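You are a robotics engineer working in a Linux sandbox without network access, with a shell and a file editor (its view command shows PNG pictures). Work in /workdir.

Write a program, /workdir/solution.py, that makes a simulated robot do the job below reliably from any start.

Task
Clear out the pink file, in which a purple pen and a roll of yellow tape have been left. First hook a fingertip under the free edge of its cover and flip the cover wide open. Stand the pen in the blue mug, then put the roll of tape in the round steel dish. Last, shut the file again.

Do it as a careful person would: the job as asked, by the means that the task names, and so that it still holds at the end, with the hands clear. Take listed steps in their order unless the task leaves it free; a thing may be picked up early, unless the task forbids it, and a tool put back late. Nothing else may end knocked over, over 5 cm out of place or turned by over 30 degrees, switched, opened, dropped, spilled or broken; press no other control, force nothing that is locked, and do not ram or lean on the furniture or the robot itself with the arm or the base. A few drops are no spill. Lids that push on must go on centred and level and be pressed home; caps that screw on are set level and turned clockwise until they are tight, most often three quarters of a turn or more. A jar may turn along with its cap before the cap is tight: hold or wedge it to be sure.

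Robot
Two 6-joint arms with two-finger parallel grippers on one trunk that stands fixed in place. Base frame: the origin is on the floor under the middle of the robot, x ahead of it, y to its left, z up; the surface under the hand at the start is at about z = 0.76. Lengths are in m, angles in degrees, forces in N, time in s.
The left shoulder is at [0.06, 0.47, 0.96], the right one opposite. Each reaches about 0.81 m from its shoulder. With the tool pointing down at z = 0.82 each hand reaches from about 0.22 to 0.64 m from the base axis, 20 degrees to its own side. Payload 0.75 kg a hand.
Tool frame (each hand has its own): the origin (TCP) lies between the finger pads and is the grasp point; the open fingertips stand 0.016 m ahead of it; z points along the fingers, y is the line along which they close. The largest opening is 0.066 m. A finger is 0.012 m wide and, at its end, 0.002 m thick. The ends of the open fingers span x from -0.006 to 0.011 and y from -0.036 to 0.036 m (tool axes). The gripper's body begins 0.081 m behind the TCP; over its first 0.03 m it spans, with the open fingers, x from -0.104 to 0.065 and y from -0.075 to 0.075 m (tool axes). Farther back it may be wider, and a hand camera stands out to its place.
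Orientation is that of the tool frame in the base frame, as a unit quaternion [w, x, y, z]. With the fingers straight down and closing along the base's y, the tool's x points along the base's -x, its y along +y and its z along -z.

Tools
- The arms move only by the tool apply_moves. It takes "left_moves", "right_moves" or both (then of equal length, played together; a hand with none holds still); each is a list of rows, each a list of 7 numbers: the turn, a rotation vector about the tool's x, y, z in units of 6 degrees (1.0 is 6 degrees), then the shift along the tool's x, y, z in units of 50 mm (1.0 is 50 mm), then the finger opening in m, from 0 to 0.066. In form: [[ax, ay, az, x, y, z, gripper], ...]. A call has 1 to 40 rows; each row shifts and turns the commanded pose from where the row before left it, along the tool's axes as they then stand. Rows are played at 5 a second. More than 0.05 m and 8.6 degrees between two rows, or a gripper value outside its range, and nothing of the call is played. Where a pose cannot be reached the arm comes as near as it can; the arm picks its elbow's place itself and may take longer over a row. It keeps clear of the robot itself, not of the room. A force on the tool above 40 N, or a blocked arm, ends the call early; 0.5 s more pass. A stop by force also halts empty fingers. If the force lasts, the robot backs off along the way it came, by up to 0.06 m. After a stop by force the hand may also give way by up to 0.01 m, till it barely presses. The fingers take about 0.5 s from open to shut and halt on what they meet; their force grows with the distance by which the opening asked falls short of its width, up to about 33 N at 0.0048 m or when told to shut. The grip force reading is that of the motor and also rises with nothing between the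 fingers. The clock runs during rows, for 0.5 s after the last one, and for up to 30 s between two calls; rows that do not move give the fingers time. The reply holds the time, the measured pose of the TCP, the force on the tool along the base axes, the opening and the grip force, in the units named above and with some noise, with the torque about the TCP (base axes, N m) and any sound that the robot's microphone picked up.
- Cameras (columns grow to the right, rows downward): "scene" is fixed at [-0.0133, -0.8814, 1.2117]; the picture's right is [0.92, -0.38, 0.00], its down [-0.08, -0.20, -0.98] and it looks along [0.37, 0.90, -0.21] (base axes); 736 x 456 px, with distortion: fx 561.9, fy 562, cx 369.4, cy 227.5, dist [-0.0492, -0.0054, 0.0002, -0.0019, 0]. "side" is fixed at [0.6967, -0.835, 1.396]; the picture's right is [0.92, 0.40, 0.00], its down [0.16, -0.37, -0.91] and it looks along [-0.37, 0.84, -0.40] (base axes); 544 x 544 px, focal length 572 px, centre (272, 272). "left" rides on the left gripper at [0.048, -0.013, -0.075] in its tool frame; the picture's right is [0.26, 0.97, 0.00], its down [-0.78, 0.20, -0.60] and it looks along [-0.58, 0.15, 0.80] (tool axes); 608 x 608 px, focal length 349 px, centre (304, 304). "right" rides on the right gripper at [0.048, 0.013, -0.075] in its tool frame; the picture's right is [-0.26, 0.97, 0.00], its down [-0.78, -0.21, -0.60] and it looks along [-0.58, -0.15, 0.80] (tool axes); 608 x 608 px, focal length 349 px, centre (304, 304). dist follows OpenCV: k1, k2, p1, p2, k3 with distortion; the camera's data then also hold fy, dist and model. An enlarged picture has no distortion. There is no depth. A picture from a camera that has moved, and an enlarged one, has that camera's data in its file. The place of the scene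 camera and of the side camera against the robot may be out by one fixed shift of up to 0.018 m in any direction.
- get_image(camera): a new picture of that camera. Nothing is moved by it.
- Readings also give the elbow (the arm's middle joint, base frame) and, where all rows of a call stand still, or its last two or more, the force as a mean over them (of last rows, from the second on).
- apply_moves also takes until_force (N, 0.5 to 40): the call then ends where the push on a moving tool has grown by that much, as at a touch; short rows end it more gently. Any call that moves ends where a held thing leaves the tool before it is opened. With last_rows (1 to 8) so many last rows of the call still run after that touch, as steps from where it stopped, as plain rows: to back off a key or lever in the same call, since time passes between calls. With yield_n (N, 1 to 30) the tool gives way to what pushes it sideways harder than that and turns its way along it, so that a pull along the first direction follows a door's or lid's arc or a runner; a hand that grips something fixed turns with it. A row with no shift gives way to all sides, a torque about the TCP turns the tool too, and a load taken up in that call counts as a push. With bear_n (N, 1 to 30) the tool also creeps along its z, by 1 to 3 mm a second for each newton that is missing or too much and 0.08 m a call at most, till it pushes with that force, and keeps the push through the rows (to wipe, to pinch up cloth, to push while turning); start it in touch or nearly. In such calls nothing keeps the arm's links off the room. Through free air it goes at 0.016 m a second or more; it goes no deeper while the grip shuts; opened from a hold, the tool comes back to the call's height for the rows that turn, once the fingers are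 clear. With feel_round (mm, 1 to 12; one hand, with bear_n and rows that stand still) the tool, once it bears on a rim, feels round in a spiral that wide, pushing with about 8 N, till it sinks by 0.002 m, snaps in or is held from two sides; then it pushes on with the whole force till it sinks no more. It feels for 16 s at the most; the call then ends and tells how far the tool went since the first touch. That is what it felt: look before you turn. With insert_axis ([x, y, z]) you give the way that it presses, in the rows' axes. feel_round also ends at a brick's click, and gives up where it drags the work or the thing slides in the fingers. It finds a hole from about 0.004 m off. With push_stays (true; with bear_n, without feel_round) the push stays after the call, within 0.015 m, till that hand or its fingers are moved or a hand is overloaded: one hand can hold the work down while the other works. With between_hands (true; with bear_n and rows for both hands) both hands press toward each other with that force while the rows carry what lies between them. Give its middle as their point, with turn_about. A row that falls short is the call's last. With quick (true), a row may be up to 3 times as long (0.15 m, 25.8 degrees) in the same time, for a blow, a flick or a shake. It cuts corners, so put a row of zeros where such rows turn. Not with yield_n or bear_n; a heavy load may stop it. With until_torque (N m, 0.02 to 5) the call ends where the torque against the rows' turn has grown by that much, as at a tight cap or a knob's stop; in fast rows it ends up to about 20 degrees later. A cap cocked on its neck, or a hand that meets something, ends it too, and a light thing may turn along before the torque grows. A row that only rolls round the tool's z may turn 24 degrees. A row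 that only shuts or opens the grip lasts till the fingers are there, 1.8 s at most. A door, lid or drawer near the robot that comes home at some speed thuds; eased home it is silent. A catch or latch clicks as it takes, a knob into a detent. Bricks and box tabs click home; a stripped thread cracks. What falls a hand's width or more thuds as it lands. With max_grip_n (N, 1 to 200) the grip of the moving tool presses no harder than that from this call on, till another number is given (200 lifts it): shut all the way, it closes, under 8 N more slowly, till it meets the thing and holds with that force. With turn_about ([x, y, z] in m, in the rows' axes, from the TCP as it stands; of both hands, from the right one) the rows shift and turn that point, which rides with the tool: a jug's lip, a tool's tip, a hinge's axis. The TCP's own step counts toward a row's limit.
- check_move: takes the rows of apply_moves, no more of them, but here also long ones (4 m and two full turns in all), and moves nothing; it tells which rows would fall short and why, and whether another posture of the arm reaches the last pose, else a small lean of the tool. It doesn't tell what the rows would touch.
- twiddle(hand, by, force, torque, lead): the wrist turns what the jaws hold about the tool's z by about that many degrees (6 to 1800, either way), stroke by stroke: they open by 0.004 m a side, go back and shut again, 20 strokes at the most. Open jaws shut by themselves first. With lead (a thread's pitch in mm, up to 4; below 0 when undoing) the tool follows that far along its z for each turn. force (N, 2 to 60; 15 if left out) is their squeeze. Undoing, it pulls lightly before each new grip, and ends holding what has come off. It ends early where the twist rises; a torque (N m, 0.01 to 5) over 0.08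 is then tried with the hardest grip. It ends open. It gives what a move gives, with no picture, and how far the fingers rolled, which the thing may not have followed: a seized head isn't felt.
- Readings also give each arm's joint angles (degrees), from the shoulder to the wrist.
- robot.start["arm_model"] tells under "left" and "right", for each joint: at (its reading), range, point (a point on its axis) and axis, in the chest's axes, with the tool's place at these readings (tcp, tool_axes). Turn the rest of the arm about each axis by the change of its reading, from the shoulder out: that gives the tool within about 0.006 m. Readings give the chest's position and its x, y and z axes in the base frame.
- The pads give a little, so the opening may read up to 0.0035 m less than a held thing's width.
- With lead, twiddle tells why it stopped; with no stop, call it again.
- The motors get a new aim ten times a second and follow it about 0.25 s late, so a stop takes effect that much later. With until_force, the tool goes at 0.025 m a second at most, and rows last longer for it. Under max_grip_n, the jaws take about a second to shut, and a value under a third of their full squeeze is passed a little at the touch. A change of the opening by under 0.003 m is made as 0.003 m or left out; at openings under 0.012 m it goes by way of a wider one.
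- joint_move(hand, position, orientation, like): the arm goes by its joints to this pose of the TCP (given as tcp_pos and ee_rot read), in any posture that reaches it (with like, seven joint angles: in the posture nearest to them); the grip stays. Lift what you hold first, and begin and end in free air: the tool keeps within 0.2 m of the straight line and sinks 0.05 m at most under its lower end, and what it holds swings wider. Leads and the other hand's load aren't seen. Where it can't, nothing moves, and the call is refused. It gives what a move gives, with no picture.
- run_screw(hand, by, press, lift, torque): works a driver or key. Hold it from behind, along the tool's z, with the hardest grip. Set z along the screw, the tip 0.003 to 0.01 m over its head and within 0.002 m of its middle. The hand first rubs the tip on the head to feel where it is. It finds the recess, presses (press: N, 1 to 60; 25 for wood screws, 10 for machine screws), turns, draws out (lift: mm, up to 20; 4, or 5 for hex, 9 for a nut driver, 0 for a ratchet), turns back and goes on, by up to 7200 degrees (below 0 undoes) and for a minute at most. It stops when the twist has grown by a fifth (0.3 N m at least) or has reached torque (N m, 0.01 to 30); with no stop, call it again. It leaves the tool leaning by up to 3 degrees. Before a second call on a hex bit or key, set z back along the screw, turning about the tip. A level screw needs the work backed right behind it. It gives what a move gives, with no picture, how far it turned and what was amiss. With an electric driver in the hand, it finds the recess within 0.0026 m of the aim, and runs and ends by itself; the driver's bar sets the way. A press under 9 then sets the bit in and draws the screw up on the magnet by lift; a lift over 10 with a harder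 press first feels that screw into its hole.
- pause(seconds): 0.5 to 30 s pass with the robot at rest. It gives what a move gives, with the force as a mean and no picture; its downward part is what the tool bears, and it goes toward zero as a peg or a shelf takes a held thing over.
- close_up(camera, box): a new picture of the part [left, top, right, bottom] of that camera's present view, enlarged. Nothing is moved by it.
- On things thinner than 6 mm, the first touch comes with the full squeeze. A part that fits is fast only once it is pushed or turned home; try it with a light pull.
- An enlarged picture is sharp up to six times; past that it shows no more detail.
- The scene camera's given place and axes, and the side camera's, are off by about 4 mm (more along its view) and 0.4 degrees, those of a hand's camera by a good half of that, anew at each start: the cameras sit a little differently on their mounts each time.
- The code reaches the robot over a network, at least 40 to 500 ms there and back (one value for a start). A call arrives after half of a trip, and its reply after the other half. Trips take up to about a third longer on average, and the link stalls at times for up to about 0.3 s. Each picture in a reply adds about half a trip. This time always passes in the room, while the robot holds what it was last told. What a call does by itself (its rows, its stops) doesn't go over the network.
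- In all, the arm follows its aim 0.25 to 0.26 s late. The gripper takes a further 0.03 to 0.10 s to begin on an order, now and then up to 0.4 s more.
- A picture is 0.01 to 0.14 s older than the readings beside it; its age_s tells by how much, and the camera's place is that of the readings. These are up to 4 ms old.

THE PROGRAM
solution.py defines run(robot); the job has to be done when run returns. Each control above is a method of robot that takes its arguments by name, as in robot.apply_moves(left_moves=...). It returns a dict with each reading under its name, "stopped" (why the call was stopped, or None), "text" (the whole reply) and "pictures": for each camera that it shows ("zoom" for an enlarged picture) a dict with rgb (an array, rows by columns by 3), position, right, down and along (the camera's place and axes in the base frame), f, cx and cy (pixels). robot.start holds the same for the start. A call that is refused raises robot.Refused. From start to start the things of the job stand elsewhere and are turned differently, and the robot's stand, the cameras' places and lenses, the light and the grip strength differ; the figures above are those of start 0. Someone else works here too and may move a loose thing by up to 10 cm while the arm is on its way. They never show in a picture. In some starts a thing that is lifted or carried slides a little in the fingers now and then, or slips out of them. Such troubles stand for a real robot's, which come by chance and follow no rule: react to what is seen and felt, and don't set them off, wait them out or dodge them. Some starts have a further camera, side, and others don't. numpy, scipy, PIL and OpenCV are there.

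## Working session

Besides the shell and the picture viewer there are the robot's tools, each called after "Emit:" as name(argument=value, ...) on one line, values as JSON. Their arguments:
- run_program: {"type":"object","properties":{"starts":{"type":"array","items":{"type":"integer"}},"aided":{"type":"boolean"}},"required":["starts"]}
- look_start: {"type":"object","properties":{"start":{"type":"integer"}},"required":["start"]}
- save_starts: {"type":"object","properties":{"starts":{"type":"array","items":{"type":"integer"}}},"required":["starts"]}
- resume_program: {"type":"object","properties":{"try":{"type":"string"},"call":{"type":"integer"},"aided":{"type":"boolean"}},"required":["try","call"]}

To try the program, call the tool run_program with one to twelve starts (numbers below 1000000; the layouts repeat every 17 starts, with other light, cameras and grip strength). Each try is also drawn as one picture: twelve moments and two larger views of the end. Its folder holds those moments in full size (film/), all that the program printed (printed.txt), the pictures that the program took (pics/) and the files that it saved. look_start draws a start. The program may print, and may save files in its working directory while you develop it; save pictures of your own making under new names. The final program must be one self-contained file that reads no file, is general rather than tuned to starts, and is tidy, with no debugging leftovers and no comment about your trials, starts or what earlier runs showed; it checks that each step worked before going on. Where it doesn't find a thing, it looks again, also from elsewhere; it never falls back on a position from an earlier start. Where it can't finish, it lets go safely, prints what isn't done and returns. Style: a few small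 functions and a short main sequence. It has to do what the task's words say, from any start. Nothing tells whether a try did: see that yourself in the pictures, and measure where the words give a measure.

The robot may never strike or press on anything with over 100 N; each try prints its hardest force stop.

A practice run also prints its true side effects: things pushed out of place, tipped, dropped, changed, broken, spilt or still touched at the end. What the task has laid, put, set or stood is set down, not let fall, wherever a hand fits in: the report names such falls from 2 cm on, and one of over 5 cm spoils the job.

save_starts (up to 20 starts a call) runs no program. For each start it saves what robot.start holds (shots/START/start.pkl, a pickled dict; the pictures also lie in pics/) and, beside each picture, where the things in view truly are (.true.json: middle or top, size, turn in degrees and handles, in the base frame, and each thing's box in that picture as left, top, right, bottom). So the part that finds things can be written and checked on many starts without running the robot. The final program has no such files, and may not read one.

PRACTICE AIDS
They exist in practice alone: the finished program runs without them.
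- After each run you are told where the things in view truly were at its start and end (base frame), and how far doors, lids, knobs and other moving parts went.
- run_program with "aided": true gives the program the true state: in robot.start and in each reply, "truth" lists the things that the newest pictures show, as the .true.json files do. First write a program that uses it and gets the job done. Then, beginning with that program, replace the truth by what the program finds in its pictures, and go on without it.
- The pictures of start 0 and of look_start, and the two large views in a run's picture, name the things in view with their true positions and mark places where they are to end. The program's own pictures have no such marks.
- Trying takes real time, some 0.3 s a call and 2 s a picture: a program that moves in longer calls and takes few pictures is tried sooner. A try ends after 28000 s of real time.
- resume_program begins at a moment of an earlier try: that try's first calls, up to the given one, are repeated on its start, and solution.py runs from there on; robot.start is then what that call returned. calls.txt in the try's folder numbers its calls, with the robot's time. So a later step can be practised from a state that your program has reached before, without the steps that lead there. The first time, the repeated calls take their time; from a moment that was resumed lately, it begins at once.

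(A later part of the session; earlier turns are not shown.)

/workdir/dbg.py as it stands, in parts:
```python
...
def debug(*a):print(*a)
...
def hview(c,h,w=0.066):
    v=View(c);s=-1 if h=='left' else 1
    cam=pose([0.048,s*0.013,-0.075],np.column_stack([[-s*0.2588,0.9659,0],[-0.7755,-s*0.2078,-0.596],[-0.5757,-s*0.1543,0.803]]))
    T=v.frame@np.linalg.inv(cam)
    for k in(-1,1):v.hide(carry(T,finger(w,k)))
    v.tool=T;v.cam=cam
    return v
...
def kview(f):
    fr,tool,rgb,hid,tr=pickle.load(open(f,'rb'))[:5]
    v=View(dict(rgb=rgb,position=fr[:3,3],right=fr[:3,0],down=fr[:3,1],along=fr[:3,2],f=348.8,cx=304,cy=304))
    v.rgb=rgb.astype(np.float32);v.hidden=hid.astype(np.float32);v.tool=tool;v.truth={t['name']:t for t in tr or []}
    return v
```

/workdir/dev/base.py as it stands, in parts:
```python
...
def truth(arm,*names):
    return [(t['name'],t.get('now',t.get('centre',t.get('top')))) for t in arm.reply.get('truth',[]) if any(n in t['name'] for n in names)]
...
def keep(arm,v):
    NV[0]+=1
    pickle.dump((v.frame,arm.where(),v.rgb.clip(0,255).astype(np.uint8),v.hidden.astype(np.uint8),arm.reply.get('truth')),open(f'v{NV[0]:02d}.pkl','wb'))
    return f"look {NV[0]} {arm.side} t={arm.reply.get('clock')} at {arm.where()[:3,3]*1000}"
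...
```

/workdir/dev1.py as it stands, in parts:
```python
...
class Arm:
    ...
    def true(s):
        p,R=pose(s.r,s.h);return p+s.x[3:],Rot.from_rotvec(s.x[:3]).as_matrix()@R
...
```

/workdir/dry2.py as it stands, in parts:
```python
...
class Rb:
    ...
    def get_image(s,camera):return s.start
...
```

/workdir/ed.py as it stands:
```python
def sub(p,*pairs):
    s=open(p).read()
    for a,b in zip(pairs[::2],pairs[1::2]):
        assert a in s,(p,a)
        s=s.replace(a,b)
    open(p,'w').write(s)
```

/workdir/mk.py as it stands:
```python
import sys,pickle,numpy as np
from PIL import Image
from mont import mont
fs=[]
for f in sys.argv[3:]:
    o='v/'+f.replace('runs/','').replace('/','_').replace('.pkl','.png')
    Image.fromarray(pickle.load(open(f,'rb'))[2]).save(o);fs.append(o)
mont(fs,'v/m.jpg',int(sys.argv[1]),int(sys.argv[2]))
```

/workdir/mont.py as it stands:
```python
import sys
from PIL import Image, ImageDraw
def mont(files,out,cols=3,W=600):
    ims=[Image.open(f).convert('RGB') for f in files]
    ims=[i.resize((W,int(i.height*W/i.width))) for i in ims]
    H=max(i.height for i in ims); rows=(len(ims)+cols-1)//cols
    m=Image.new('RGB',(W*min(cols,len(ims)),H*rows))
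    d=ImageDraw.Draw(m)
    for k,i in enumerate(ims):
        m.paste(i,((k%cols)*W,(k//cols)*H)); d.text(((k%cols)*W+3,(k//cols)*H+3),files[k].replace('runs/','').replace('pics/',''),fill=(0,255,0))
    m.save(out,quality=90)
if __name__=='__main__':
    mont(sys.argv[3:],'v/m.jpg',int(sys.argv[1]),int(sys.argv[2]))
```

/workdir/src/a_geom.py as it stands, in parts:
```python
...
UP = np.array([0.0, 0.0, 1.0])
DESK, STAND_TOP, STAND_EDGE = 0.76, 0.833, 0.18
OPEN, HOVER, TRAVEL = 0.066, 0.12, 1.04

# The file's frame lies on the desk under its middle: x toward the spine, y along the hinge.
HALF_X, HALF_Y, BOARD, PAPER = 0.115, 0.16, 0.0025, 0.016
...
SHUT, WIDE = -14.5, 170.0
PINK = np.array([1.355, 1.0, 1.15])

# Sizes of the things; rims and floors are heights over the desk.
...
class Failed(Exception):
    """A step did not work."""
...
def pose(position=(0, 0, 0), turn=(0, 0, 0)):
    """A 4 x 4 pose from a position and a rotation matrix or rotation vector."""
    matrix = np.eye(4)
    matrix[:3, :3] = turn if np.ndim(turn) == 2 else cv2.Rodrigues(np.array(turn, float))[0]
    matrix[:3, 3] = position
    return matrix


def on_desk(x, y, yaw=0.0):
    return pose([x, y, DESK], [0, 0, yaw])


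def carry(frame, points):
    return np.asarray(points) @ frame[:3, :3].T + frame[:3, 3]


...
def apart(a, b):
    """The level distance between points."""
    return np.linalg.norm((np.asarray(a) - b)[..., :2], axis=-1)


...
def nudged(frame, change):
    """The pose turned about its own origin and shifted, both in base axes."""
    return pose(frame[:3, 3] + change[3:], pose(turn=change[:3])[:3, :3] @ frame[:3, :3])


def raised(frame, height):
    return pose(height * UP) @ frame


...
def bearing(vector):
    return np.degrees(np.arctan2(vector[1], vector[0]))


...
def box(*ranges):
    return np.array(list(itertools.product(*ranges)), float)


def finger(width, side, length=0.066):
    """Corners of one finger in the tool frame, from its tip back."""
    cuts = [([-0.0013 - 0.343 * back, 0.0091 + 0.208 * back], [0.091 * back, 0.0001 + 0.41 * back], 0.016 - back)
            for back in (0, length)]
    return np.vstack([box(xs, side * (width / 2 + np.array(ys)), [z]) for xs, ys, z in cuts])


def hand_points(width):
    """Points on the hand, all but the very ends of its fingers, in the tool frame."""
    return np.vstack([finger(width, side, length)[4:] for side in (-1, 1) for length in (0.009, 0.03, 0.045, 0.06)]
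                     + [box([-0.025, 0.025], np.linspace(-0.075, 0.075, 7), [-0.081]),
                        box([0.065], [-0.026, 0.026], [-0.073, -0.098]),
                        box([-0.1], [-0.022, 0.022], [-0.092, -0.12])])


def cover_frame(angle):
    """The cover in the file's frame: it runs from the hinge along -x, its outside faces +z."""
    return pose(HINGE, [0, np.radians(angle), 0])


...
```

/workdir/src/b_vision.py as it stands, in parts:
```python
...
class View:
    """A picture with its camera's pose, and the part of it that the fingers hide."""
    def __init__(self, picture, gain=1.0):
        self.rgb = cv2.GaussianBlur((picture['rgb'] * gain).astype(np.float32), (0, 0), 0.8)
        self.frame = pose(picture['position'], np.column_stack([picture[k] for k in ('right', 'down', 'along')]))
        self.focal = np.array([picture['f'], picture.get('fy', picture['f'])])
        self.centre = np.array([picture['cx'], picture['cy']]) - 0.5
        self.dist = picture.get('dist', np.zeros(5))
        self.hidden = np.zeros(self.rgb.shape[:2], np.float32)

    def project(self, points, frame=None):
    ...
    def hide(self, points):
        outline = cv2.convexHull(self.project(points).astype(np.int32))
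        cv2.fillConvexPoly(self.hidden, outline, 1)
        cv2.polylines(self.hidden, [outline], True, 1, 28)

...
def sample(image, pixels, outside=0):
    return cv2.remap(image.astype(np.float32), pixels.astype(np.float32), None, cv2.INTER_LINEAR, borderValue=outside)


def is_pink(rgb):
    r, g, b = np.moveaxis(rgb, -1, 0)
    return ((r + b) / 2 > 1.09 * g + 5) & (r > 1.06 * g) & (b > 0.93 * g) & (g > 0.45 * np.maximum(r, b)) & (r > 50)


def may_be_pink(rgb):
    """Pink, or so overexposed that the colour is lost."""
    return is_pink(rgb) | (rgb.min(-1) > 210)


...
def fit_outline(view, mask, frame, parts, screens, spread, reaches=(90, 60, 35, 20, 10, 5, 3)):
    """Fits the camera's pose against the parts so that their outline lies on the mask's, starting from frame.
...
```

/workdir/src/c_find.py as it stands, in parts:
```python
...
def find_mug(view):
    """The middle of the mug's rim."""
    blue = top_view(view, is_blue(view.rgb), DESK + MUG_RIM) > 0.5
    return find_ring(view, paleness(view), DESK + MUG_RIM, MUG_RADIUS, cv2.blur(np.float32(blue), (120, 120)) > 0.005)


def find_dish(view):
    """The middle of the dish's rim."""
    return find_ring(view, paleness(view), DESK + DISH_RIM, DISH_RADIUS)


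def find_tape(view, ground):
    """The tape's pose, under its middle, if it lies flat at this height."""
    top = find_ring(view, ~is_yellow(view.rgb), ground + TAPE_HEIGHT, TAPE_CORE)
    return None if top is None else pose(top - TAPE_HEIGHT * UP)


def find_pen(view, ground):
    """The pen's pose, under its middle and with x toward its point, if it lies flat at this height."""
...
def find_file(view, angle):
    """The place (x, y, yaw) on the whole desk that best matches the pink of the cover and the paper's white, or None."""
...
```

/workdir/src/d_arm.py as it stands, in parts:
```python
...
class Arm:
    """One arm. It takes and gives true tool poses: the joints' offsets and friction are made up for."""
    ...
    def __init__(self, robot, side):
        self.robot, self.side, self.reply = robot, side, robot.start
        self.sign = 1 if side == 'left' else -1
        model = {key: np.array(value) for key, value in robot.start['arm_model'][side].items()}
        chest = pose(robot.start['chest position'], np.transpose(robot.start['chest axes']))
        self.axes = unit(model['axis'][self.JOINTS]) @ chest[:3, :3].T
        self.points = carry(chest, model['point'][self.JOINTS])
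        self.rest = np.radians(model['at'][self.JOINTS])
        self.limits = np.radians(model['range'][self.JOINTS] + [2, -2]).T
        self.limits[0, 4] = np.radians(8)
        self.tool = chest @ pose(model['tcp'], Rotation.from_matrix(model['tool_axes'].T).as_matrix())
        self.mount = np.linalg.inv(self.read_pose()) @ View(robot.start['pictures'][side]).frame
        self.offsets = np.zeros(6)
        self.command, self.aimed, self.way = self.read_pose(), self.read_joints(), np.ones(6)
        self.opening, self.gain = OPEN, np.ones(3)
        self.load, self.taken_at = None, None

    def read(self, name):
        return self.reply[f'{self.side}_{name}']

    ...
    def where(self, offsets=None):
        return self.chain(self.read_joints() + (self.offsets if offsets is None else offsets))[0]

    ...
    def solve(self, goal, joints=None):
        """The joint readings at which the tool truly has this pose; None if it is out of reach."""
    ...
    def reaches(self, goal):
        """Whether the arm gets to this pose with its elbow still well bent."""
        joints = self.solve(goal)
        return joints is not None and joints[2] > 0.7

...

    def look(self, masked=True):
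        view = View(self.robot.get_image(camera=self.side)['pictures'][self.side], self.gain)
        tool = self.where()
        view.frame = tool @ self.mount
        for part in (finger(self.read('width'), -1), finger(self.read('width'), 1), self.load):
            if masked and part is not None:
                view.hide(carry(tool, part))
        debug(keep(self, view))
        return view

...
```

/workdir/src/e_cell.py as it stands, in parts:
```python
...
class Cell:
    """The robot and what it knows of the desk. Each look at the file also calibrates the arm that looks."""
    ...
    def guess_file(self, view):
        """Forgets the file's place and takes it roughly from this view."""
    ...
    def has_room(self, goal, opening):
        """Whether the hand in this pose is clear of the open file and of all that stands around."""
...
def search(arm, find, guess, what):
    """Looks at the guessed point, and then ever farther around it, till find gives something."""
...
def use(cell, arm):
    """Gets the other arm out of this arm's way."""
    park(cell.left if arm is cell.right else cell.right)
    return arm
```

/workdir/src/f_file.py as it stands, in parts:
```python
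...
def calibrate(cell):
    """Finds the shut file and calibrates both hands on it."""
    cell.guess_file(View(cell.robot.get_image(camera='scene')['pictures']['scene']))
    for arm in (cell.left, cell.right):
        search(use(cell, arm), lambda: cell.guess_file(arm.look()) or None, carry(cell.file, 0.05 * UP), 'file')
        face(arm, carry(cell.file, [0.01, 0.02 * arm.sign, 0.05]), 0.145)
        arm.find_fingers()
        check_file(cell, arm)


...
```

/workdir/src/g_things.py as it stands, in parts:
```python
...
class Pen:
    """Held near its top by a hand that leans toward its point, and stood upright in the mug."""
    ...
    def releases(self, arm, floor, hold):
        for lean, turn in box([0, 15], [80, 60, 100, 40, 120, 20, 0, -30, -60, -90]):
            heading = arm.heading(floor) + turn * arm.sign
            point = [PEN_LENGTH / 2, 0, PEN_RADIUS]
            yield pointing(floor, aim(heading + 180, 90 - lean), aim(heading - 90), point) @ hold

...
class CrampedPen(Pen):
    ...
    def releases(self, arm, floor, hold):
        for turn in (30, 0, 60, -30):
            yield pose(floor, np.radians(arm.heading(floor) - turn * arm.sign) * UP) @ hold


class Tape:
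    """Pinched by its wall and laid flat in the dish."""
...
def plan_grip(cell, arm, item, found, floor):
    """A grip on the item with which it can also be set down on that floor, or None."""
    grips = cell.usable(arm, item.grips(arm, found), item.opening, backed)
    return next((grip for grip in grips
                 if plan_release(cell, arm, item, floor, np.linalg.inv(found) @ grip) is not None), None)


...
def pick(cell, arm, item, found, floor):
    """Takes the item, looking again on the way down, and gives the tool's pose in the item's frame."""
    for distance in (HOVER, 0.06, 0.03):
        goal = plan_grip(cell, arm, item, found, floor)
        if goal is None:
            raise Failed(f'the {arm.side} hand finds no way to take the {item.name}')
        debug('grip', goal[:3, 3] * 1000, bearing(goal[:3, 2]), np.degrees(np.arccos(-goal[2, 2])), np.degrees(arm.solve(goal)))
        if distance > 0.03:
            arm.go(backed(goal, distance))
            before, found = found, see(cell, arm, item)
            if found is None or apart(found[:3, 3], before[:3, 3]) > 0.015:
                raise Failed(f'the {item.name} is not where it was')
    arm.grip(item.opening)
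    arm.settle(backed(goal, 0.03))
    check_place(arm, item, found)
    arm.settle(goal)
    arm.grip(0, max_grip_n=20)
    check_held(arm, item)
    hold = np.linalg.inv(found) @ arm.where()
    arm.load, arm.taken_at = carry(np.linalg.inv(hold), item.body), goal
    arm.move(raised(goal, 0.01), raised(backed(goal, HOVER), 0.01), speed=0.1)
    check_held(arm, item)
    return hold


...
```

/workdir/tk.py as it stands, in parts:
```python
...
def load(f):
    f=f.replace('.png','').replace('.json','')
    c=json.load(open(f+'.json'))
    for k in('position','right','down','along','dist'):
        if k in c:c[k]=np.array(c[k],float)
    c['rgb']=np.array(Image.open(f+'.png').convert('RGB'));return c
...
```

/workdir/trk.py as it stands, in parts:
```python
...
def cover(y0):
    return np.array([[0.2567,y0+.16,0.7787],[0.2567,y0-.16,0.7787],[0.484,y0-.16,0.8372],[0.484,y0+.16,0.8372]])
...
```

```bash
cd /workdir && grep -v -E '^v[0-9]|ring' runs/023_start264/log.txt | cut -c1-170 | head -n 32; echo; grep -v -E 'settle|^v[0-9]|ring|^fit|^both' runs/023_start246/log.txt | cut -c1-150 | sed -n '/DONE stand/,$p' | head -n 90; grep -h angle runs/023*/log.txt | tr '\n' ';'; python3 mk.py 3 420 runs/023_start264/v0[2456].pkl runs/023_start264/v1[05].pkl
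```

```text
guess [370.  95.   0.] 0.18
   truth insulating tape [435.   5. 785.] -90.0 0 tcp right [ 298.  -502.1 1153. ] t 3.8
   truth parts dish [ 336. -188.  774.] -33.0 None tcp right [ 298.  -502.1 1153. ] t 3.8
   truth lever arch file [370. 100. 797.] 180.0 0 tcp right [ 298.  -502.1 1153. ] t 3.8
look 1 left t=6.0 at [307.9 173.3 980.3]
guess [382.  95.   0.] 0.23
look 2 left t=7.8 at [339.3 169.5 941.9]
fingers [ 1.7 -0.3 -1.4] 0.65
look 3 left t=7.8 at [339.3 169.5 941.9]
both 0.87 0.87 [0. 0. 0.]
fit left [ 1.6  0.1 -1.2] [14.2 -2.9 -2.8] 0.87 0.44
look 4 right t=15.6 at [323.8  13.8 985.4]
guess [ 250.  -400.  -523.6] 0.0
   truth mug blue [462. 375. 767.] -89.0 None tcp right [252.6  19.8 952.9] t 18.1
look 5 right t=18.1 at [252.6  19.8 952.9]
guess [ 358.  -100.  -130.9] 0.06
look 6 right t=20.7 at [ 314.  -175.5  943.8]
fingers [-1.4 -0.1 -2.2] 0.16
TROUBLE the right camera does not make out its fingertips
guess [382.  95.   0.] 0.2
look 7 left t=34.8 at [317.4 173.9 979.9]
guess [370.   95.  130.9] 0.23
look 8 left t=36.6 at [326.3 172.2 941.2]
fingers [ 0. -0. -0.] 0.65
look 9 left t=36.6 at [326.3 172.2 941.2]
both 0.86 0.86 [0. 0. 0.]
fit left [ 0.1 -0.   6.5] [-14.3 -16.8  -1.1] 0.86 1.55
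look 10 right t=44.5 at [323.8  14.6 984.6]
guess [ 250.  -400.  -523.6] 0.0
look 11 right t=47.0 at [251.8  19.2 952.1]
guess [ 358.  -100.  -130.9] 0.05
look 12 right t=49.7 at [ 316.  -174.6  942.5]

DONE stand the pen in the mug [378.5 154.2 -32.2]
look 32 right t=157.0 at [339.5  31.  924.6]
angle 0.0 1.0 0.55
look 33 right t=159.7 at [ 297.6 -220.7  989. ]
vessel [ 340. -186.  802.]
look 34 right t=161.2 at [ 269.  -255.   970.1]
vessel [ 340. -186.  802.]
look 35 right t=161.2 at [ 269.2 -255.3  970.3]
look 36 right t=163.2 at [ 321.9 -241.5  969.5]
look 37 right t=166.4 at [336.9  27.5 909.7]
see tape [438.  52. 776.] 0.0
grip [419.4  67.3 796.1] 54.09 25.0 [57.8 55.  55.4 -2.6 42.9  2. ]
look 38 right t=169.6 at [384.6  28.1 907.6]
see tape [439.  52. 776.] 0.0
grip [420.4  67.3 796.1] 54.02 25.0 [57.8 55.2 55.1 -2.6 43.1  1.9]
look 39 right t=172.1 at [401.6  49.1 853.7]
see tape [438.  52. 776.] 0.0
grip [419.4  67.3 796.1] 54.09 25.0 [57.8 55.  55.5 -2.6 42.9  1.9]
look 40 right t=177.6 at [413.4  57.9 824.1]
sits 0.75
   truth insulating tape [428.  60. 786.] -84.0 0 tcp right [414.4  70.2 795.2] t 181.8
held 15.1 17.8
   truth insulating tape [402.  18. 911.] -84.0 1 tcp right [388.7  28.2 921.8] t 184.2
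held 15.1 17.8
   truth insulating tape [ 332. -217.  986.] -91.0 19 tcp right [ 319.3 -201.2  995.3] t 186.2
look 41 right t=186.2 at [ 319.3 -201.2  995.3]
vessel [ 339. -186.  802.]
TROUBLE the right hand finds no way to set the tape down
   truth insulating tape [ 330. -216. 1037.] -91.0 18 tcp right [ 317.2 -200.6 1046.3] t 189.0
   truth insulating tape [430.  59. 910.] -84.0 1 tcp right [416.4  68.7 919.5] t 191.5
   truth insulating tape [430.  59. 809.] -84.0 1 tcp right [416.1  68.8 819.3] t 193.1
   truth insulating tape [431.  57. 787.] -84.0 1 tcp right [417.1  67.  796.2] t 194.5
down [-2.3 -0.3  0.1]
look 42 right t=202.5 at [336.6  27.4 926.8]
angle 0.0 1.0 0.55
look 43 right t=205.2 at [ 265.7 -253.5  969.7]
vessel [ 340. -186.  802.]
look 44 right t=205.2 at [ 266.6 -253.3  970.7]
look 45 right t=207.2 at [ 321.7 -242.1  970.7]
look 46 right t=210.3 at [336.7  25.5 909.5]
see tape [436.  53. 776.] 0.0
grip [417.4  68.2 796.1] 54.29 25.0 [58.  55.  55.7 -2.5 42.7  1.8]
look 47 right t=214.0 at [382.7  29.  908.5]
see tape [436.  53. 776.] 0.0
grip [417.4  68.2 796.1] 54.29 25.0 [58.  55.  55.7 -2.6 42.7  1.8]
look 48 right t=216.6 at [398.4  50.  855.4]
see tape [436.  54. 776.] 0.0
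grip [417.4  69.2 796.1] 54.34 25.0 [58.1 55.1 55.3 -2.6 42.9  1.8]
look 49 right t=222.7 at [410.9  60.  824.4]
sits 0.71
   truth insulating tape [426.  62. 786.] -79.0 0 tcp right [412.7  71.9 795.2] t 226.9
held 14.9 17.4
   truth insulating tape [401.  19. 910.] -79.0 1 tcp right [387.3  28.5 920.7] t 229.3
held 14.9 17.5
   truth insulating tape [ 333. -217.  985.] -87.0 19 tcp right [ 320.7 -201.   994.6] t 231.4
look 50 right t=231.4 at [ 320.7 -201.   994.6]
vessel [ 339. -186.  802.]
TROUBLE the right hand finds no way to set the tape down
   truth insulating tape [ 333. -215. 1035.] -87.0 18 tcp right [ 320.3 -199.2 1044.5] t 234.2
   truth insulating tape [431.  61. 909.] -79.0 7 tcp right [416.9  69.3 920.5] t 236.6
   truth insulating tape [430.  59. 808.] -78.0 7 tcp right [415.3  68.6 819. ] t 238.2
   truth insulating tape [430.  59. 789.] -78.0 7 tcp right [415.4  69.3 800.3] t 239.6
down [-2.   0.1  4.2]
   truth insulating tape [430.  60. 785.] -78.0 0 tcp right [415.   69.2 799.1] t 241.0
look 51 right t=247.6 at [338.   26.7 925.7]
angle 0.0 1.0 0.55
look 52 right t=250.2 at [ 267.1 -255.6  970.3]
vessel [ 340. -185.  802.]
look 53 right t=250.2 at [ 267.3 -255.7  970.7]
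look 54 right t=252.2 at [ 321.1 -241.6  971.4]
look 55 right t=255.3 at [337.9  27.6 911.2]
see tape [434.  56. 776.] 0.0
grip [415.3  71.1 796.1] 54.59 25.0 [58.3 55.2 55.  -2.6 43.1  1.8]
look 56 right t=258.8 at [380.4  31.9 908.4]
see tape [434.  56. 776.] 0.0
grip [415.3  71.1 796.1] 54.59 25.0 [58.3 55.3 55.  -2.6 43.1  1.8]
look 57 right t=261.4 at [395.   51.2 854.7]
see tape [435.  56. 776.] 0.0
grip [416.3  71.1 796.1] 54.52 25.0 [58.2 55.4 54.7 -2.6 43.3  1.8]
look 58 right t=266.7 at [409.2  61.5 823.5]
sits 0.75
held 15.1 19.2
   truth insulating tape [400.  21. 910.] -74.0 1 tcp right [385.7  32.2 920.5] t 272.9
held 15.1 19.0
   truth insulating tape [ 333. -215.  986.] -82.0 19 tcp right [ 320.2 -198.8  996.5] t 274.9
look 59 right t=274.9 at [ 320.2 -198.8  996.5]
vessel [ 340. -186.  802.]
   truth insulating tape [ 336. -181.  909.] -53.0 1 tcp right [ 314.4 -175.8  918.7] t 277.8
held 15.1 19.1
look 60 right t=277.8 at [ 314.4 -175.8  918.7]
angle 1.0 0.0 0.51;angle 0.08 1.0 0.55;angle 0.03 1.0 0.71;angle 0.0 1.0 0.55;angle 0.0 1.0 0.55;angle 0.0 1.0 0.55;angle 1.0 0.0 0.55;angle 1.0 0.0 0.53;angle 0.08 1.0 0.51;angle 0.0 1.0 0.71;angle 0.0 1.0 0.51;angle 0.0 1.0 0.51;angle 1.0 0.0 0.51;angle 1.0 0.0 0.57;angle 0.08 1.0 0.57;angle 0.05 1.0 0.71;angle 0.0 1.0 0.71;angle 0.0 1.0 0.55;angle 0.0 1.0 0.55;angle 0.0 1.0 0.55;angle 0.0 1.0 0.55;angle 1.0 0.0 0.55;angle 1.0 0.0 0.51;angle 0.07 1.0 0.53;angle 0.0 1.0 0.71;angle 0.0 1.0 0.71;angle 0.0 1.0 0.53;angle 0.0 1.0 0.51;angle 0.0 1.0 0.51;angle 1.0 0.0 0.51;angle 0.12 0.0 0.69;angle 0.02 1.0 0.71;angle 0.0 1.0 0.55;angle 0.0 1.0 0.69;angle 0.0 1.0 0.69;angle 0.0 0.0 0.65;
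```

View /workdir/v/m.jpg

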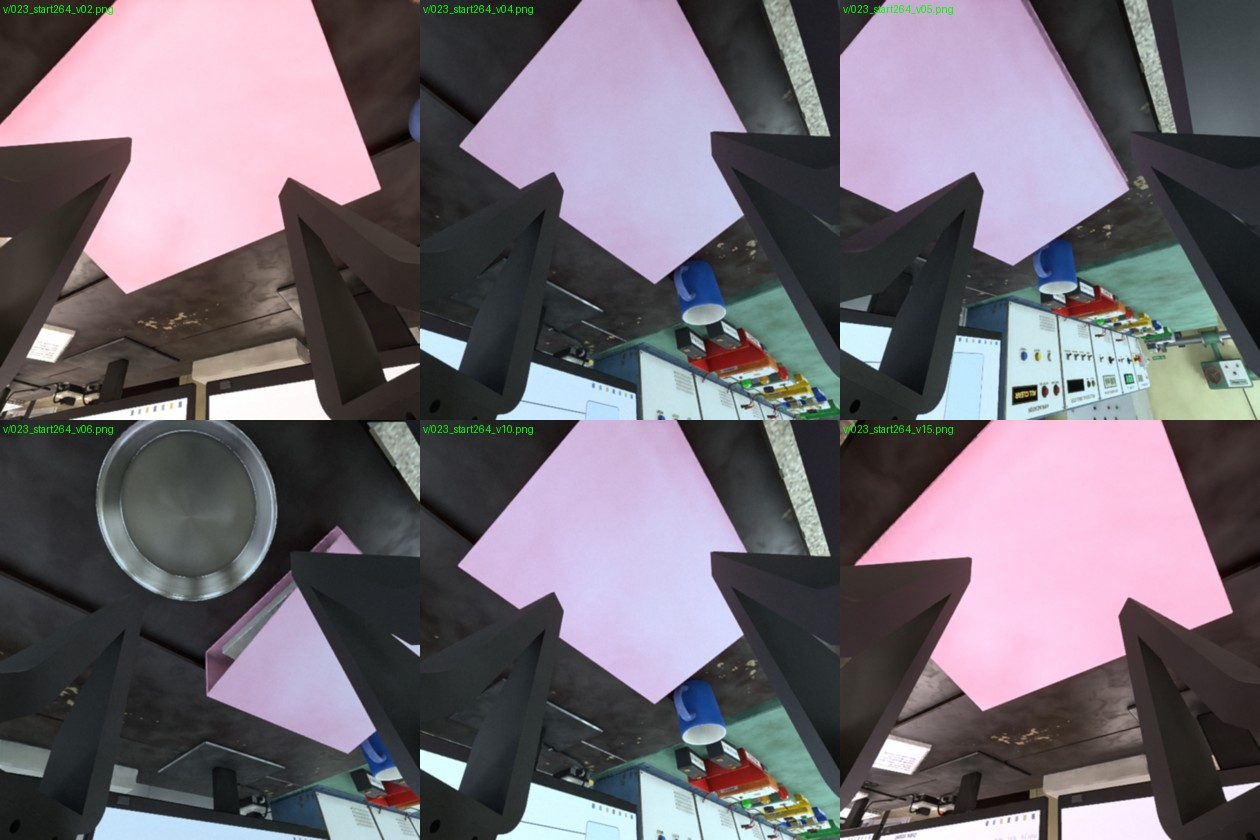

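```bash
cd /workdir && cat > t35.py <<'EOF'
from dbg import *
np.set_printoptions(precision=3)
rat=lambda c:np.array([c[0]/c[1],c[2]/c[1]])
def fing(v):
    return v.rgb[v.hidden>0]
R=[]
for f in sorted(glob.glob('runs/0[12][3-8]_start*/log.txt')):
    d=f[:-7];L=open(f).read().split('\n')
    for side in('left','right'):
        i=next((i for i,l in enumerate(L) if l.startswith('fingers') and L[i-1].split()[2]==side),None)
        j=next((i for i,l in enumerate(L) if l.startswith('see '+('pen' if side=='left' else 'tape'))),None)
        if i is None or j is None or any('fingertips' in l for l in L):continue
        n=int(L[i-1].split()[1]);v=kview(d+f'v{n:02d}.pkl');pk=np.median(v.rgb[200:260,250:350],axis=(0,1))
        k=max(q for q in range(j) if L[q].startswith('look'))
        if L[k].split()[2]!=side:continue
        gain=PINK*pk[1]/pk
        if '023' in d:gain=np.minimum(gain,np.where(pk>245,1,9))
        w=kview(d+f'v{int(L[k].split()[1]):02d}.pkl')
        fc=w.truth.get('lever arch file')
        if fc is None:continue
        F=on_desk(*fc['centre'][:2])
        px=w.project(carry(F,box(np.linspace(-.08,-.01,8),np.linspace(-.06,.1,8),[PAPER])))[None];ok=sample(w.hidden,px,1)[0]==0
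        paper=np.median(sample(w.rgb,px)[0][ok],0)
        if paper.max()>245:continue
        paper=paper/gain
        p=json.load(open(d+f'pics/000_{side}.json'));p['rgb']=np.array(Image.open(d+f'pics/000_{side}.png').convert('RGB'))
        s=hview(p,side);m=cv2.erode(np.uint8(s.hidden>0),np.ones((45,45)))>0
        c=s.rgb[m];c=c[c.max(1)<110]
        R.append(np.r_[rat(paper),rat(pk),rat(np.median(c,0)),rat(c.mean(0)),rat(s.rgb[(s.rgb.max(-1)<245)].mean(0)),c.mean()])
R=np.array(R);print(len(R),R.mean(0),R.std(0))
for n,k in(('cover',2),('finger med',4),('finger mean',6),('world',8)):
    e=R[:,:2]/R[:,k:k+2];print(n,'paper/ref',e.mean(0),e.std(0),e.min(0),e.max(0));e=R[:,2:4]/R[:,k:k+2];print('    cover/ref',e.mean(0),e.std(0),e.min(0),e.max(0))
print('raw',R[:,:2].min(0),R[:,:2].max(0))
EOF
python3 t35.py 2>&1 | tail -n 20
```

```text
93 [ 1.015  0.973  1.349  1.141  1.03   0.958  1.035  0.96   1.05   0.998 41.773] [0.035 0.036 0.056 0.045 0.047 0.049 0.045 0.046 0.065 0.052 5.211]
cover paper/ref [0.753 0.853] [0.021 0.007] [0.729 0.843] [0.833 0.88 ]
    cover/ref [1. 1.] [0. 0.] [1. 1.] [1. 1.]
finger med paper/ref [0.986 1.017] [0.017 0.025] [0.925 0.965] [1.054 1.082]
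    cover/ref [1.31  1.193] [0.041 0.03 ] [1.198 1.116] [1.439 1.271]
finger mean paper/ref [0.981 1.014] [0.015 0.017] [0.925 0.973] [1.034 1.056]
    cover/ref [1.304 1.189] [0.039 0.021] [1.192 1.136] [1.411 1.233]
world paper/ref [0.969 0.977] [0.056 0.045] [0.876 0.92 ] [1.082 1.093]
    cover/ref [1.288 1.145] [0.077 0.051] [1.13  1.083] [1.452 1.278]
raw [0.854 0.894] [1.083 1.097]
```

```bash
cd /workdir && cat > t36.py <<'EOF'
from dbg import *
np.set_printoptions(precision=3)
st=pickle.load(open('shots/246/start.pkl','rb'))
class Rb:
    start=st
c=Cell(Rb());c.place=np.array([0.378,0.154,-0.03]);c.angle=WIDE
t=Tape();rim=np.array([.339,-.186,.802]);c.obstacles['dish']=(rim,*t.wall);c.obstacles['mug']=(np.array([.38,.495,.855]),*Pen.wall)
a=c.right;floor=rim-t.depth*UP
found=pose([.438,.052,.776]);g=plan_grip(c,a,t,found,floor);print(g[:3,3])
for dz in(0,-.001,-.002,-.003):
  g2=raised(g,dz);hold=np.linalg.inv(found)@g2
  print(dz)
  for goal in list(t.releases(a,floor,hold))[:5]:
    way=[raised(goal,d) for d in np.linspace(0,HOVER,13)]
    s=a.solve(way[0]);P=carry(goal,hand_points(.04))
    print(round(bearing(goal[:3,2])),[int(c.has_room(w,.04)) for w in way],[int(a.reaches(w)) for w in way[::4]],None if s is None else np.degrees(s).round())
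bad=(apart(P,rim)>t.wall[0]-.006)&(P[:,2]<.812);print(np.c_[hand_points(.04)[bad],apart(P[bad],rim),P[bad,2]])
EOF
python3 t36.py
```

```text
[0.419 0.067 0.796]
0
46 [1, 1, 1, 1, 1, 1, 1, 1, 1, 1, 1, 1, 1] [1, 1, 1, 1] [ 50.  18. 128. -12.   9.  16.]
76 [1, 1, 1, 1, 1, 1, 1, 1, 1, 1, 1, 1, 1] [1, 1, 1, 1] [ 42.  18. 129.  49.  18. -79.]
16 [1, 1, 1, 1, 1, 1, 1, 1, 1, 1, 1, 1, 1] [1, 1, 1, 1] [ 56.  22. 122. -45.  23.  80.]
106 [1, 1, 1, 1, 1, 1, 1, 1, 1, 1, 1, 1, 1] [1, 1, 1, 1] [  35.   21.  123.   44.   35. -106.]
-14 [1, 1, 1, 1, 1, 1, 1, 1, 1, 1, 1, 1, 1] [1, 1, 1, 1] [ 58.  27. 112. -39.  40. 102.]
-0.001
46 [1, 1, 1, 1, 1, 1, 1, 1, 1, 1, 1, 1, 1] [1, 1, 1, 1] [ 50.  19. 128. -13.   8.  16.]
76 [1, 1, 1, 1, 1, 1, 1, 1, 1, 1, 1, 1, 1] [1, 1, 1, 1] [ 42.  18. 129.  50.  18. -79.]
16 [1, 1, 1, 1, 1, 1, 1, 1, 1, 1, 1, 1, 1] [1, 1, 1, 1] [ 56.  22. 122. -45.  23.  80.]
106 [1, 1, 1, 1, 1, 1, 1, 1, 1, 1, 1, 1, 1] [1, 1, 1, 1] [  35.   22.  123.   44.   35. -106.]
-14 [1, 1, 1, 1, 1, 1, 1, 1, 1, 1, 1, 1, 1] [1, 1, 1, 1] [ 58.  27. 112. -39.  40. 102.]
-0.002
46 [1, 1, 1, 1, 1, 1, 1, 1, 1, 1, 1, 1, 1] [1, 1, 1, 1] [ 50.  19. 128. -13.   8.  17.]
76 [1, 1, 1, 1, 1, 1, 1, 1, 1, 1, 1, 1, 1] [1, 1, 1, 1] [ 42.  19. 129.  50.  18. -80.]
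16 [1, 1, 1, 1, 1, 1, 1, 1, 1, 1, 1, 1, 1] [1, 1, 1, 1] [ 56.  22. 122. -45.  23.  80.]
106 [1, 1, 1, 1, 1, 1, 1, 1, 1, 1, 1, 1, 1] [1, 1, 1, 1] [  35.   22.  123.   44.   35. -107.]
-14 [1, 1, 1, 1, 1, 1, 1, 1, 1, 1, 1, 1, 1] [1, 1, 1, 1] [ 58.  27. 112. -39.  40. 103.]
-0.003
46 [1, 1, 1, 1, 1, 1, 1, 1, 1, 1, 1, 1, 1] [1, 1, 1, 1] [ 50.  19. 128. -13.   8.  17.]
76 [1, 1, 1, 1, 1, 1, 1, 1, 1, 1, 1, 1, 1] [1, 1, 1, 1] [ 42.  19. 129.  51.  18. -80.]
16 [1, 1, 1, 1, 1, 1, 1, 1, 1, 1, 1, 1, 1] [1, 1, 1, 1] [ 56.  22. 122. -45.  23.  81.]
106 [1, 1, 1, 1, 1, 1, 1, 1, 1, 1, 1, 1, 1] [1, 1, 1, 1] [  35.   22.  123.   44.   35. -107.]
-14 [1, 1, 1, 1, 1, 1, 1, 1, 1, 1, 1, 1, 1] [1, 1, 1, 1] [ 58.  27. 112. -39.  40. 103.]
[[ 0.015  0.032 -0.014  0.059  0.797]
 [ 0.018  0.039 -0.029  0.068  0.81 ]]
```

```bash
cd /workdir && sed -n '/look 39/,/look 41/p' runs/023_start246/log.txt | cut -c1-150; sed -n '/look 48/,/look 50/p' runs/023_start246/log.txt | cut -c1-150
```

```text
look 39 right t=172.1 at [401.6  49.1 853.7]
both 0.99 0.99 [ 0. -0.  0.]
fit right [ 0.1 -0.  -0. ] [0.3 0.5 0.2] 0.99 0.32
ring 0.02 [438.  52.   0.] 0.95 1.0
see tape [438.  52. 776.] 0.0
grip [419.4  67.3 796.1] 54.09 25.0 [57.8 55.  55.5 -2.6 42.9  1.9]
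settle [ 3.5 -2.5 -4.3] [ 0.6 -0.4 -0.  -0.9  0.3  0.6]
settle [0.9 1.6 0. ] [ 0.2 -0.3  0.6 -0.9 -0.1  0.2]
settle [-1.4 -0.9 -0.8] [ 0.1  0.1 -0.2 -0.7 -0.2 -0.1]
look 40 right t=177.6 at [413.4  57.9 824.1]
sits 0.75
settle [ 0.2 -0.7 -4.6] [ 0.3 -0.5  0.2 -1.  -0.1  0.3]
settle [ 0.6 -0.   0.8] [ 0.3 -0.   0.2 -1.  -0.2  0.4]
   truth insulating tape [428.  60. 786.] -84.0 0 tcp right [414.4  70.2 795.2] t 181.8
held 15.1 17.8
   truth insulating tape [402.  18. 911.] -84.0 1 tcp right [388.7  28.2 921.8] t 184.2
held 15.1 17.8
   truth insulating tape [ 332. -217.  986.] -91.0 19 tcp right [ 319.3 -201.2  995.3] t 186.2
look 41 right t=186.2 at [ 319.3 -201.2  995.3]
look 48 right t=216.6 at [398.4  50.  855.4]
both 0.98 0.98 [ 0. -0.  0.]
fit right [ 0.  0. -0.] [ 0.2 -0.5 -0.2] 0.98 0.18
ring 0.02 [436.  54.   0.] 0.96 1.0
see tape [436.  54. 776.] 0.0
grip [417.4  69.2 796.1] 54.34 25.0 [58.1 55.1 55.3 -2.6 42.9  1.8]
settle [ 2.4 -3.  -5. ] [ 0.5 -0.1 -0.8 -0.9  0.9  0.5]
settle [0.8 2.4 3.6] [ 0.1 -0.1  0.9 -0.9 -0.6  0.3]
settle [-0.9 -1.1 -1.1] [ 0.1  0.1 -0.3 -0.7 -0.1  0.1]
look 49 right t=222.7 at [410.9  60.  824.4]
sits 0.71
settle [-0.5 -1.  -5. ] [ 0.2 -0.5  0.  -0.8  0.1  0.2]
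settle [0.4 0.4 0.2] [ 0.2 -0.   0.1 -0.8  0.1  0.2]
   truth insulating tape [426.  62. 786.] -79.0 0 tcp right [412.7  71.9 795.2] t 226.9
held 14.9 17.4
   truth insulating tape [401.  19. 910.] -79.0 1 tcp right [387.3  28.5 920.7] t 229.3
held 14.9 17.5
   truth insulating tape [ 333. -217.  985.] -87.0 19 tcp right [ 320.7 -201.   994.6] t 231.4
look 50 right t=231.4 at [ 320.7 -201.   994.6]
```

```bash
cd /workdir && python3 - <<'EOF'
s=open('t35.py').read()
s=s.replace("R.append(np.r_[rat(paper),rat(pk),rat(np.median(c,0)),rat(c.mean(0)),rat(s.rgb[(s.rgb.max(-1)<245)].mean(0)),c.mean()])",
"""c2=s.rgb[(s.hidden>0)&(s.rgb.max(-1)<110)]
        pts=np.vstack([finger(0.066,sd,b)[4::2].mean(0)+[dx,0,0] for sd in(-1,1) for b in np.linspace(.01,.06,20) for dx in(-.003,0,.003)])
        c3=sample(s.rgb,s.project(carry(s.tool,pts))[None])[0]
        R.append(np.r_[rat(paper),rat(pk),rat(c2.mean(0)),rat(c.mean(0)),rat(c3.mean(0)),c.mean()])""").replace("'finger med'","'uneroded'").replace("'world'","'faces'")
open('t37.py','w').write(s)
EOF
python3 t37.py 2>&1 | tail -n 12
```

```text
93 [ 1.015  0.973  1.349  1.141  1.037  0.963  1.035  0.96   1.036  0.953 41.773] [0.035 0.036 0.056 0.045 0.046 0.046 0.045 0.046 0.048 0.049 5.211]
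cover paper/ref [0.753 0.853] [0.021 0.007] [0.729 0.843] [0.833 0.88 ]
    cover/ref [1. 1.] [0. 0.] [1. 1.] [1. 1.]
uneroded paper/ref [0.979 1.011] [0.017 0.02 ] [0.919 0.969] [1.034 1.063]
    cover/ref [1.302 1.185] [0.041 0.024] [1.183 1.133] [1.411 1.247]
finger mean paper/ref [0.981 1.014] [0.015 0.017] [0.925 0.973] [1.034 1.056]
    cover/ref [1.304 1.189] [0.039 0.021] [1.192 1.136] [1.411 1.233]
faces paper/ref [0.98  1.022] [0.019 0.02 ] [0.911 0.976] [1.038 1.066]
    cover/ref [1.303 1.198] [0.045 0.024] [1.189 1.141] [1.418 1.251]
raw [0.854 0.894] [1.083 1.097]
```

```bash
cd /workdir && python3 - <<'EOF'
from ed import sub
sub('src/a_geom.py','PINK = np.array([1.355, 1.0, 1.15])\n','',
"OPEN, HOVER, TRAVEL = 0.066, 0.12, 1.04\n","OPEN, HOVER, TRAVEL = 0.066, 0.12, 1.04\nFINGER_GREY = np.array([1.04, 1.0, 0.97])\n")
sub('src/b_vision.py',"""        self.rgb = cv2.GaussianBlur((picture['rgb'] * gain).astype(np.float32), (0, 0), 0.8)
""","""        balanced = np.where(picture['rgb'] > 250, 255, np.minimum(picture['rgb'] * gain, 255))
        self.rgb = cv2.GaussianBlur(balanced.astype(np.float32), (0, 0), 0.8)
""")
p='src/d_arm.py'
sub(p,"""        self.opening, self.gain = OPEN, np.ones(3)
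        self.load, self.taken_at = None, None
""","""        self.opening, self.load, self.taken_at = OPEN, None, None
        self.gain = np.ones(3)
        self.balance_colours(robot.start['pictures'][side])
""")
s=open(p).read();i=s.index('    def look(')
s=s[:i]+'''    def view(self, picture, masked=True):
        view, tool = View(picture, self.gain), self.where()
        view.frame = tool @ self.mount
        for part in (finger(self.read('width'), -1), finger(self.read('width'), 1), self.load):
            if masked and part is not None:
                view.hide(carry(tool, part))
        debug(keep(self, view))
        return view

    def look(self, masked=True):
        return self.view(self.robot.get_image(camera=self.side)['pictures'][self.side], masked)

    def balance_colours(self, picture):
        """Measures the colour cast of camera and light on the grey fingers."""
        view = self.view(picture)
        shades = view.rgb[view.hidden > 0]
        grey = shades[shades.sum(1) <= np.percentile(shades.sum(1), 80)].mean(0)
        self.gain = FINGER_GREY * grey[1] / grey

    def find_fingers(self):
        """Measures the camera's place on the hand, from the dark fingertips against the cover."""
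        view = self.look(masked=False)
        bright = view.rgb.sum(-1)
        dark = bright < 0.6 * np.median(bright[200:260, 250:350])
        tips = [finger(self.read('width'), side, 0.016) for side in (-1, 1)]
        spread = np.diag([0.0001] * 3 + [0.004] * 3) ** 2
        change, _, share = fit_outline(view, dark, self.mount, tips, [], spread, (25, 20, 10, 5, 3))
        debug('fingers', change[3:] * 1000, share)
        if share < 0.5:
            raise Failed(f'the {self.side} camera does not make out its fingertips')
        self.mount = nudged(self.mount, change)
'''
open(p,'w').write(s)
sub('src/f_file.py',"""        search(use(cell, arm), lambda: cell.guess_file(arm.look()) or None, carry(cell.file, 0.05 * UP), 'file')
""","""        for _ in range(2):
            search(use(cell, arm), lambda: cell.guess_file(arm.look()) or None, carry(cell.file, 0.05 * UP), 'file')
""")
sub('src/g_things.py',"    hold = np.linalg.inv(found) @ arm.where()\n","    hold = np.linalg.inv(found) @ goal\n")
EOF
cat > t38.py <<'EOF'
from dbg import *
import dbg
np.set_printoptions(precision=3)
vars(dbg)['debug']=lambda *a:None;vars(dbg)['keep']=lambda *a:None
rows=[]
for d in sorted(glob.glob('shots/*')):
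    s=int(d.split('/')[1]);st=pickle.load(open(d+'/start.pkl','rb'));T={}
    for f in glob.glob(d+'/pics/*.true.json'):
        for t in json.load(open(f))['things']:T[t['name']]=t
    class Rb:start=st
    fc=T['file cover']['centre'];F=on_desk(fc[0],fc[1])
    pts=carry(F@cover_frame(SHUT),box(np.linspace(-.19,-.04,12),np.linspace(-.11,.11,12),[0]))
    for side in('left','right'):
        a=Arm(Rb(),side);v=a.view(st['pictures'][side])
        px=v.project(pts)[None];ok=(sample(v.hidden,px,1)==0)[0];c=sample(v.rgb,px)[0];ok&=c[:,0]>90
        if ok.sum()>15:
            c=c[ok];q=(c[:,0]+c[:,2])/2/c[:,1]
            rows.append((is_pink(c).mean(),may_be_pink(c).mean(),np.percentile(q,5),np.median(c[:,0]/c[:,1]),np.median(c[:,2]/c[:,1]),np.median(c[:,1]),s,side,a.gain))
rows.sort(key=lambda r:r[2])
for r in rows[:10]:print(np.round(r[:6],2),r[6:])
print(np.percentile([r[2:5] for r in rows],[5,50,95,100],axis=0))
st=pickle.load(open('shots/264/start.pkl','rb'))
class Rb:start=st
a=Arm(Rb(),'right');print(a.gain)
for n in(4,5,10):
    v=kview(f'runs/023_start264/v{n:02d}.pkl');v.rgb=(v.rgb*a.gain).astype(np.float32)
    m=cv2.erode(np.uint8((v.rgb.min(-1)>110)&(v.hidden==0)),np.ones((31,31)))>0;m[380:]=0;m[:,480:]=0
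    c=v.rgb[m];print(n,np.percentile((c[:,0]+c[:,2])/2/c[:,1],[1,10,50,90]),np.percentile(c[:,0]/c[:,1],[1,10,50,90]),np.percentile(c[:,1],[1,50,99]),is_pink(c).mean(),find_file(v,SHUT))
EOF
python3 t38.py
```

```text
[  0.   1.   1.   1.   1. 255.] (220, 'left', array([1.018, 1.   , 0.983]))
[  0.15   1.     1.06   1.09   1.08 234.69] (54, 'right', array([1.024, 1.   , 0.944]))
[  0.98   1.     1.12   1.16   1.14 219.81] (278, 'left', array([0.982, 1.   , 1.039]))
[  1.     1.     1.13   1.17   1.14 172.29] (202, 'left', array([0.908, 1.   , 1.038]))
[  1.     1.     1.13   1.14   1.15 189.81] (271, 'left', array([0.914, 1.   , 1.076]))
[  1.     1.     1.16   1.23   1.14 208.01] (5, 'right', array([1.002, 1.   , 0.998]))
[  1.     1.     1.17   1.24   1.15 205.32] (238, 'left', array([0.992, 1.   , 1.008]))
[  1.     1.     1.18   1.27   1.13 198.74] (261, 'left', array([1.042, 1.   , 0.959]))
[  1.     1.     1.18   1.28   1.13 195.59] (218, 'left', array([1.043, 1.   , 0.961]))
[  1.     1.     1.18   1.26   1.14 183.93] (249, 'right', array([1.001, 1.   , 1.024]))
[[1.159 1.22  1.127]
 [1.238 1.334 1.157]
 [1.26  1.416 1.179]
 [1.28  1.464 1.194]]
[1.161 1.    0.922]
4 [1.119 1.135 1.182 1.219] [1.161 1.185 1.258 1.322] [161. 181. 196.] 0.9954589685371391 [0.382 0.11  0.   ]
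5 [1.116 1.14  1.202 1.228] [1.161 1.191 1.294 1.337] [164. 183. 203.] 0.9916546660686041 [0.382 0.125 0.   ]
10 [1.118 1.135 1.182 1.218] [1.161 1.184 1.257 1.321] [175. 196. 213.] 0.997431128831565 [ 0.382  0.125 -0.131]
```

```bash
cd /workdir && python3 - <<'EOF'
from ed import sub
sub('src/b_vision.py','''    """Pink, or so overexposed that the colour is lost."""
    return is_pink(rgb) | (rgb.min(-1) > 210)
''','''    """Pink, also where a sheen or overexposure has washed the colour out."""
    r, g, b = np.moveaxis(rgb, -1, 0)
    return is_pink(rgb) | (np.minimum(r, b) > np.maximum(1.03 * g, 120)) | (rgb.min(-1) > 210)
''')
EOF
cat > t39.py <<'EOF'
from dbg import *
import dbg,collections
vars(dbg)['debug']=lambda *a:None
rng=np.random.default_rng(int(sys.argv[1]))
jobs=[]
for f in sorted(glob.glob('runs/01[4-7]_start*/log.txt')+glob.glob('runs/023_start*/log.txt')):
    L=open(f).read().split('\n');n=None
    for l in L:
        if l.startswith('look'):n=int(l.split()[1])
        if l.startswith('see ') or l.startswith('vessel'):
            p=np.array(l[l.index('[')+1:l.index(']')].split(),float)/1000
            kind=l.split()[1] if l[0]=='s' else 'mug' if p[2]>.84 else 'dish'
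            jobs.append((f[:-7]+f'v{n:02d}.pkl',kind,p,float(l.split()[-1]) if kind=='pen' else 0))
rng.shuffle(jobs:=np.array(jobs,object));res=collections.defaultdict(list);t0=time.time()
for f,kind,p,yaw in jobs:
    if time.time()-t0>float(sys.argv[2]):break
    v=kview(f);base=v.rgb.copy();g=np.median(base[(v.hidden>0)&(base.max(-1)<130)][:,1])
    for k in(26,42,65,80):
        cast=1+rng.uniform(-.05,.05,3)*[1,0,1]
        v.rgb=np.minimum(base*k/g*cast,255).astype(np.float32)
        r={'pen':lambda:find_pen(v,p[2]),'tape':lambda:find_tape(v,p[2]),'mug':lambda:find_mug(v),'dish':lambda:find_dish(v)}[kind]()
        if r is None:o='none'
        elif r.ndim==2:o='flip' if kind=='pen' and abs((bearing(r[:3,0])-yaw+180)%360-180)>90 else 'ok' if apart(r[:3,3],p)<.004 else 'off'
        else:o='ok' if apart(r,p)<.004 else 'off'
        res[kind,k].append(o)
        if o!='ok' and k<=65:print(f,kind,k,o,cast.round(2),round(g))
for k in sorted(res):print(k,dict(collections.Counter(res[k])))
EOF
python3 t39.py 1 300 | tail -n 60
```

```text
runs/014_start9/v15.pkl pen 26 off [0.99 1.   1.  ] 39
runs/014_start9/v15.pkl pen 42 off [1.03 1.   1.05] 39
runs/014_start9/v15.pkl pen 65 off [0.99 1.   0.96] 39
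runs/014_start4/v12.pkl mug 26 off [1.02 1.   0.95] 43
runs/014_start4/v12.pkl mug 42 off [1.03 1.   1.03] 43
runs/014_start4/v12.pkl mug 65 off [1.01 1.   0.99] 43
runs/023_start278/v17.pkl pen 26 off [1.03 1.   1.03] 54
runs/023_start278/v17.pkl pen 42 off [0.97 1.   0.98] 54
runs/023_start278/v17.pkl pen 65 off [1.05 1.   0.98] 54
runs/015_start15/v12.pkl mug 26 off [0.98 1.   1.04] 41
runs/015_start15/v12.pkl mug 42 off [0.97 1.   0.99] 41
runs/015_start15/v12.pkl mug 65 off [1.03 1.   0.99] 41
runs/015_start20/v12.pkl mug 26 off [0.95 1.   0.99] 32
runs/015_start20/v12.pkl mug 42 off [0.97 1.   0.96] 32
runs/015_start20/v12.pkl mug 65 off [1.   1.   0.95] 32
runs/017_start58/v17.pkl pen 26 off [0.95 1.   1.  ] 35
runs/017_start58/v17.pkl pen 42 off [1.03 1.   0.97] 35
runs/017_start58/v17.pkl pen 65 off [1.04 1.   1.01] 35
runs/023_start246/v12.pkl mug 26 off [1.02 1.   1.04] 31
runs/023_start246/v12.pkl mug 42 off [0.98 1.   0.96] 31
runs/023_start246/v12.pkl mug 65 off [0.99 1.   1.  ] 31
runs/023_start54/v12.pkl mug 26 off [0.96 1.   0.97] 42
runs/023_start54/v12.pkl mug 42 off [1.   1.   1.01] 42
runs/023_start54/v12.pkl mug 65 off [1.   1.   1.02] 42
runs/014_start5/v20.pkl dish 26 off [1.05 1.   0.99] 45
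runs/014_start5/v20.pkl dish 42 off [1.04 1.   1.05] 45
runs/014_start5/v20.pkl dish 65 off [0.95 1.   1.  ] 45
runs/017_start60/v12.pkl mug 26 off [0.98 1.   0.95] 40
runs/017_start60/v12.pkl mug 42 off [1.04 1.   0.98] 40
runs/017_start60/v12.pkl mug 65 off [1.04 1.   1.  ] 40
runs/015_start16/v25.pkl dish 26 off [1.02 1.   1.01] 30
runs/015_start16/v25.pkl dish 42 off [0.96 1.   1.04] 30
runs/015_start16/v25.pkl dish 65 off [1.03 1.   1.01] 30
runs/015_start24/v17.pkl pen 26 off [0.96 1.   0.97] 33
runs/015_start24/v17.pkl pen 42 off [0.98 1.   0.96] 33
runs/015_start24/v17.pkl pen 65 off [1.01 1.   0.95] 33
runs/014_start0/v12.pkl mug 26 off [1.   1.   0.96] 36
runs/014_start0/v12.pkl mug 42 off [1.02 1.   0.95] 36
runs/014_start0/v12.pkl mug 65 off [1.03 1.   0.99] 36
('dish', 26) {'ok': 84, 'off': 2}
('dish', 42) {'ok': 84, 'off': 2}
('dish', 65) {'ok': 84, 'off': 2}
('dish', 80) {'ok': 84, 'off': 2}
('mug', 26) {'ok': 92, 'off': 7}
('mug', 42) {'ok': 92, 'off': 7}
('mug', 65) {'ok': 92, 'off': 7}
('mug', 80) {'ok': 91, 'off': 8}
('pen', 26) {'ok': 88, 'off': 4}
('pen', 42) {'ok': 88, 'off': 4}
('pen', 65) {'ok': 88, 'off': 4}
('pen', 80) {'ok': 84, 'off': 3, 'none': 5}
('tape', 26) {'ok': 77}
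('tape', 42) {'ok': 77}
('tape', 65) {'ok': 77}
('tape', 80) {'ok': 77}
```

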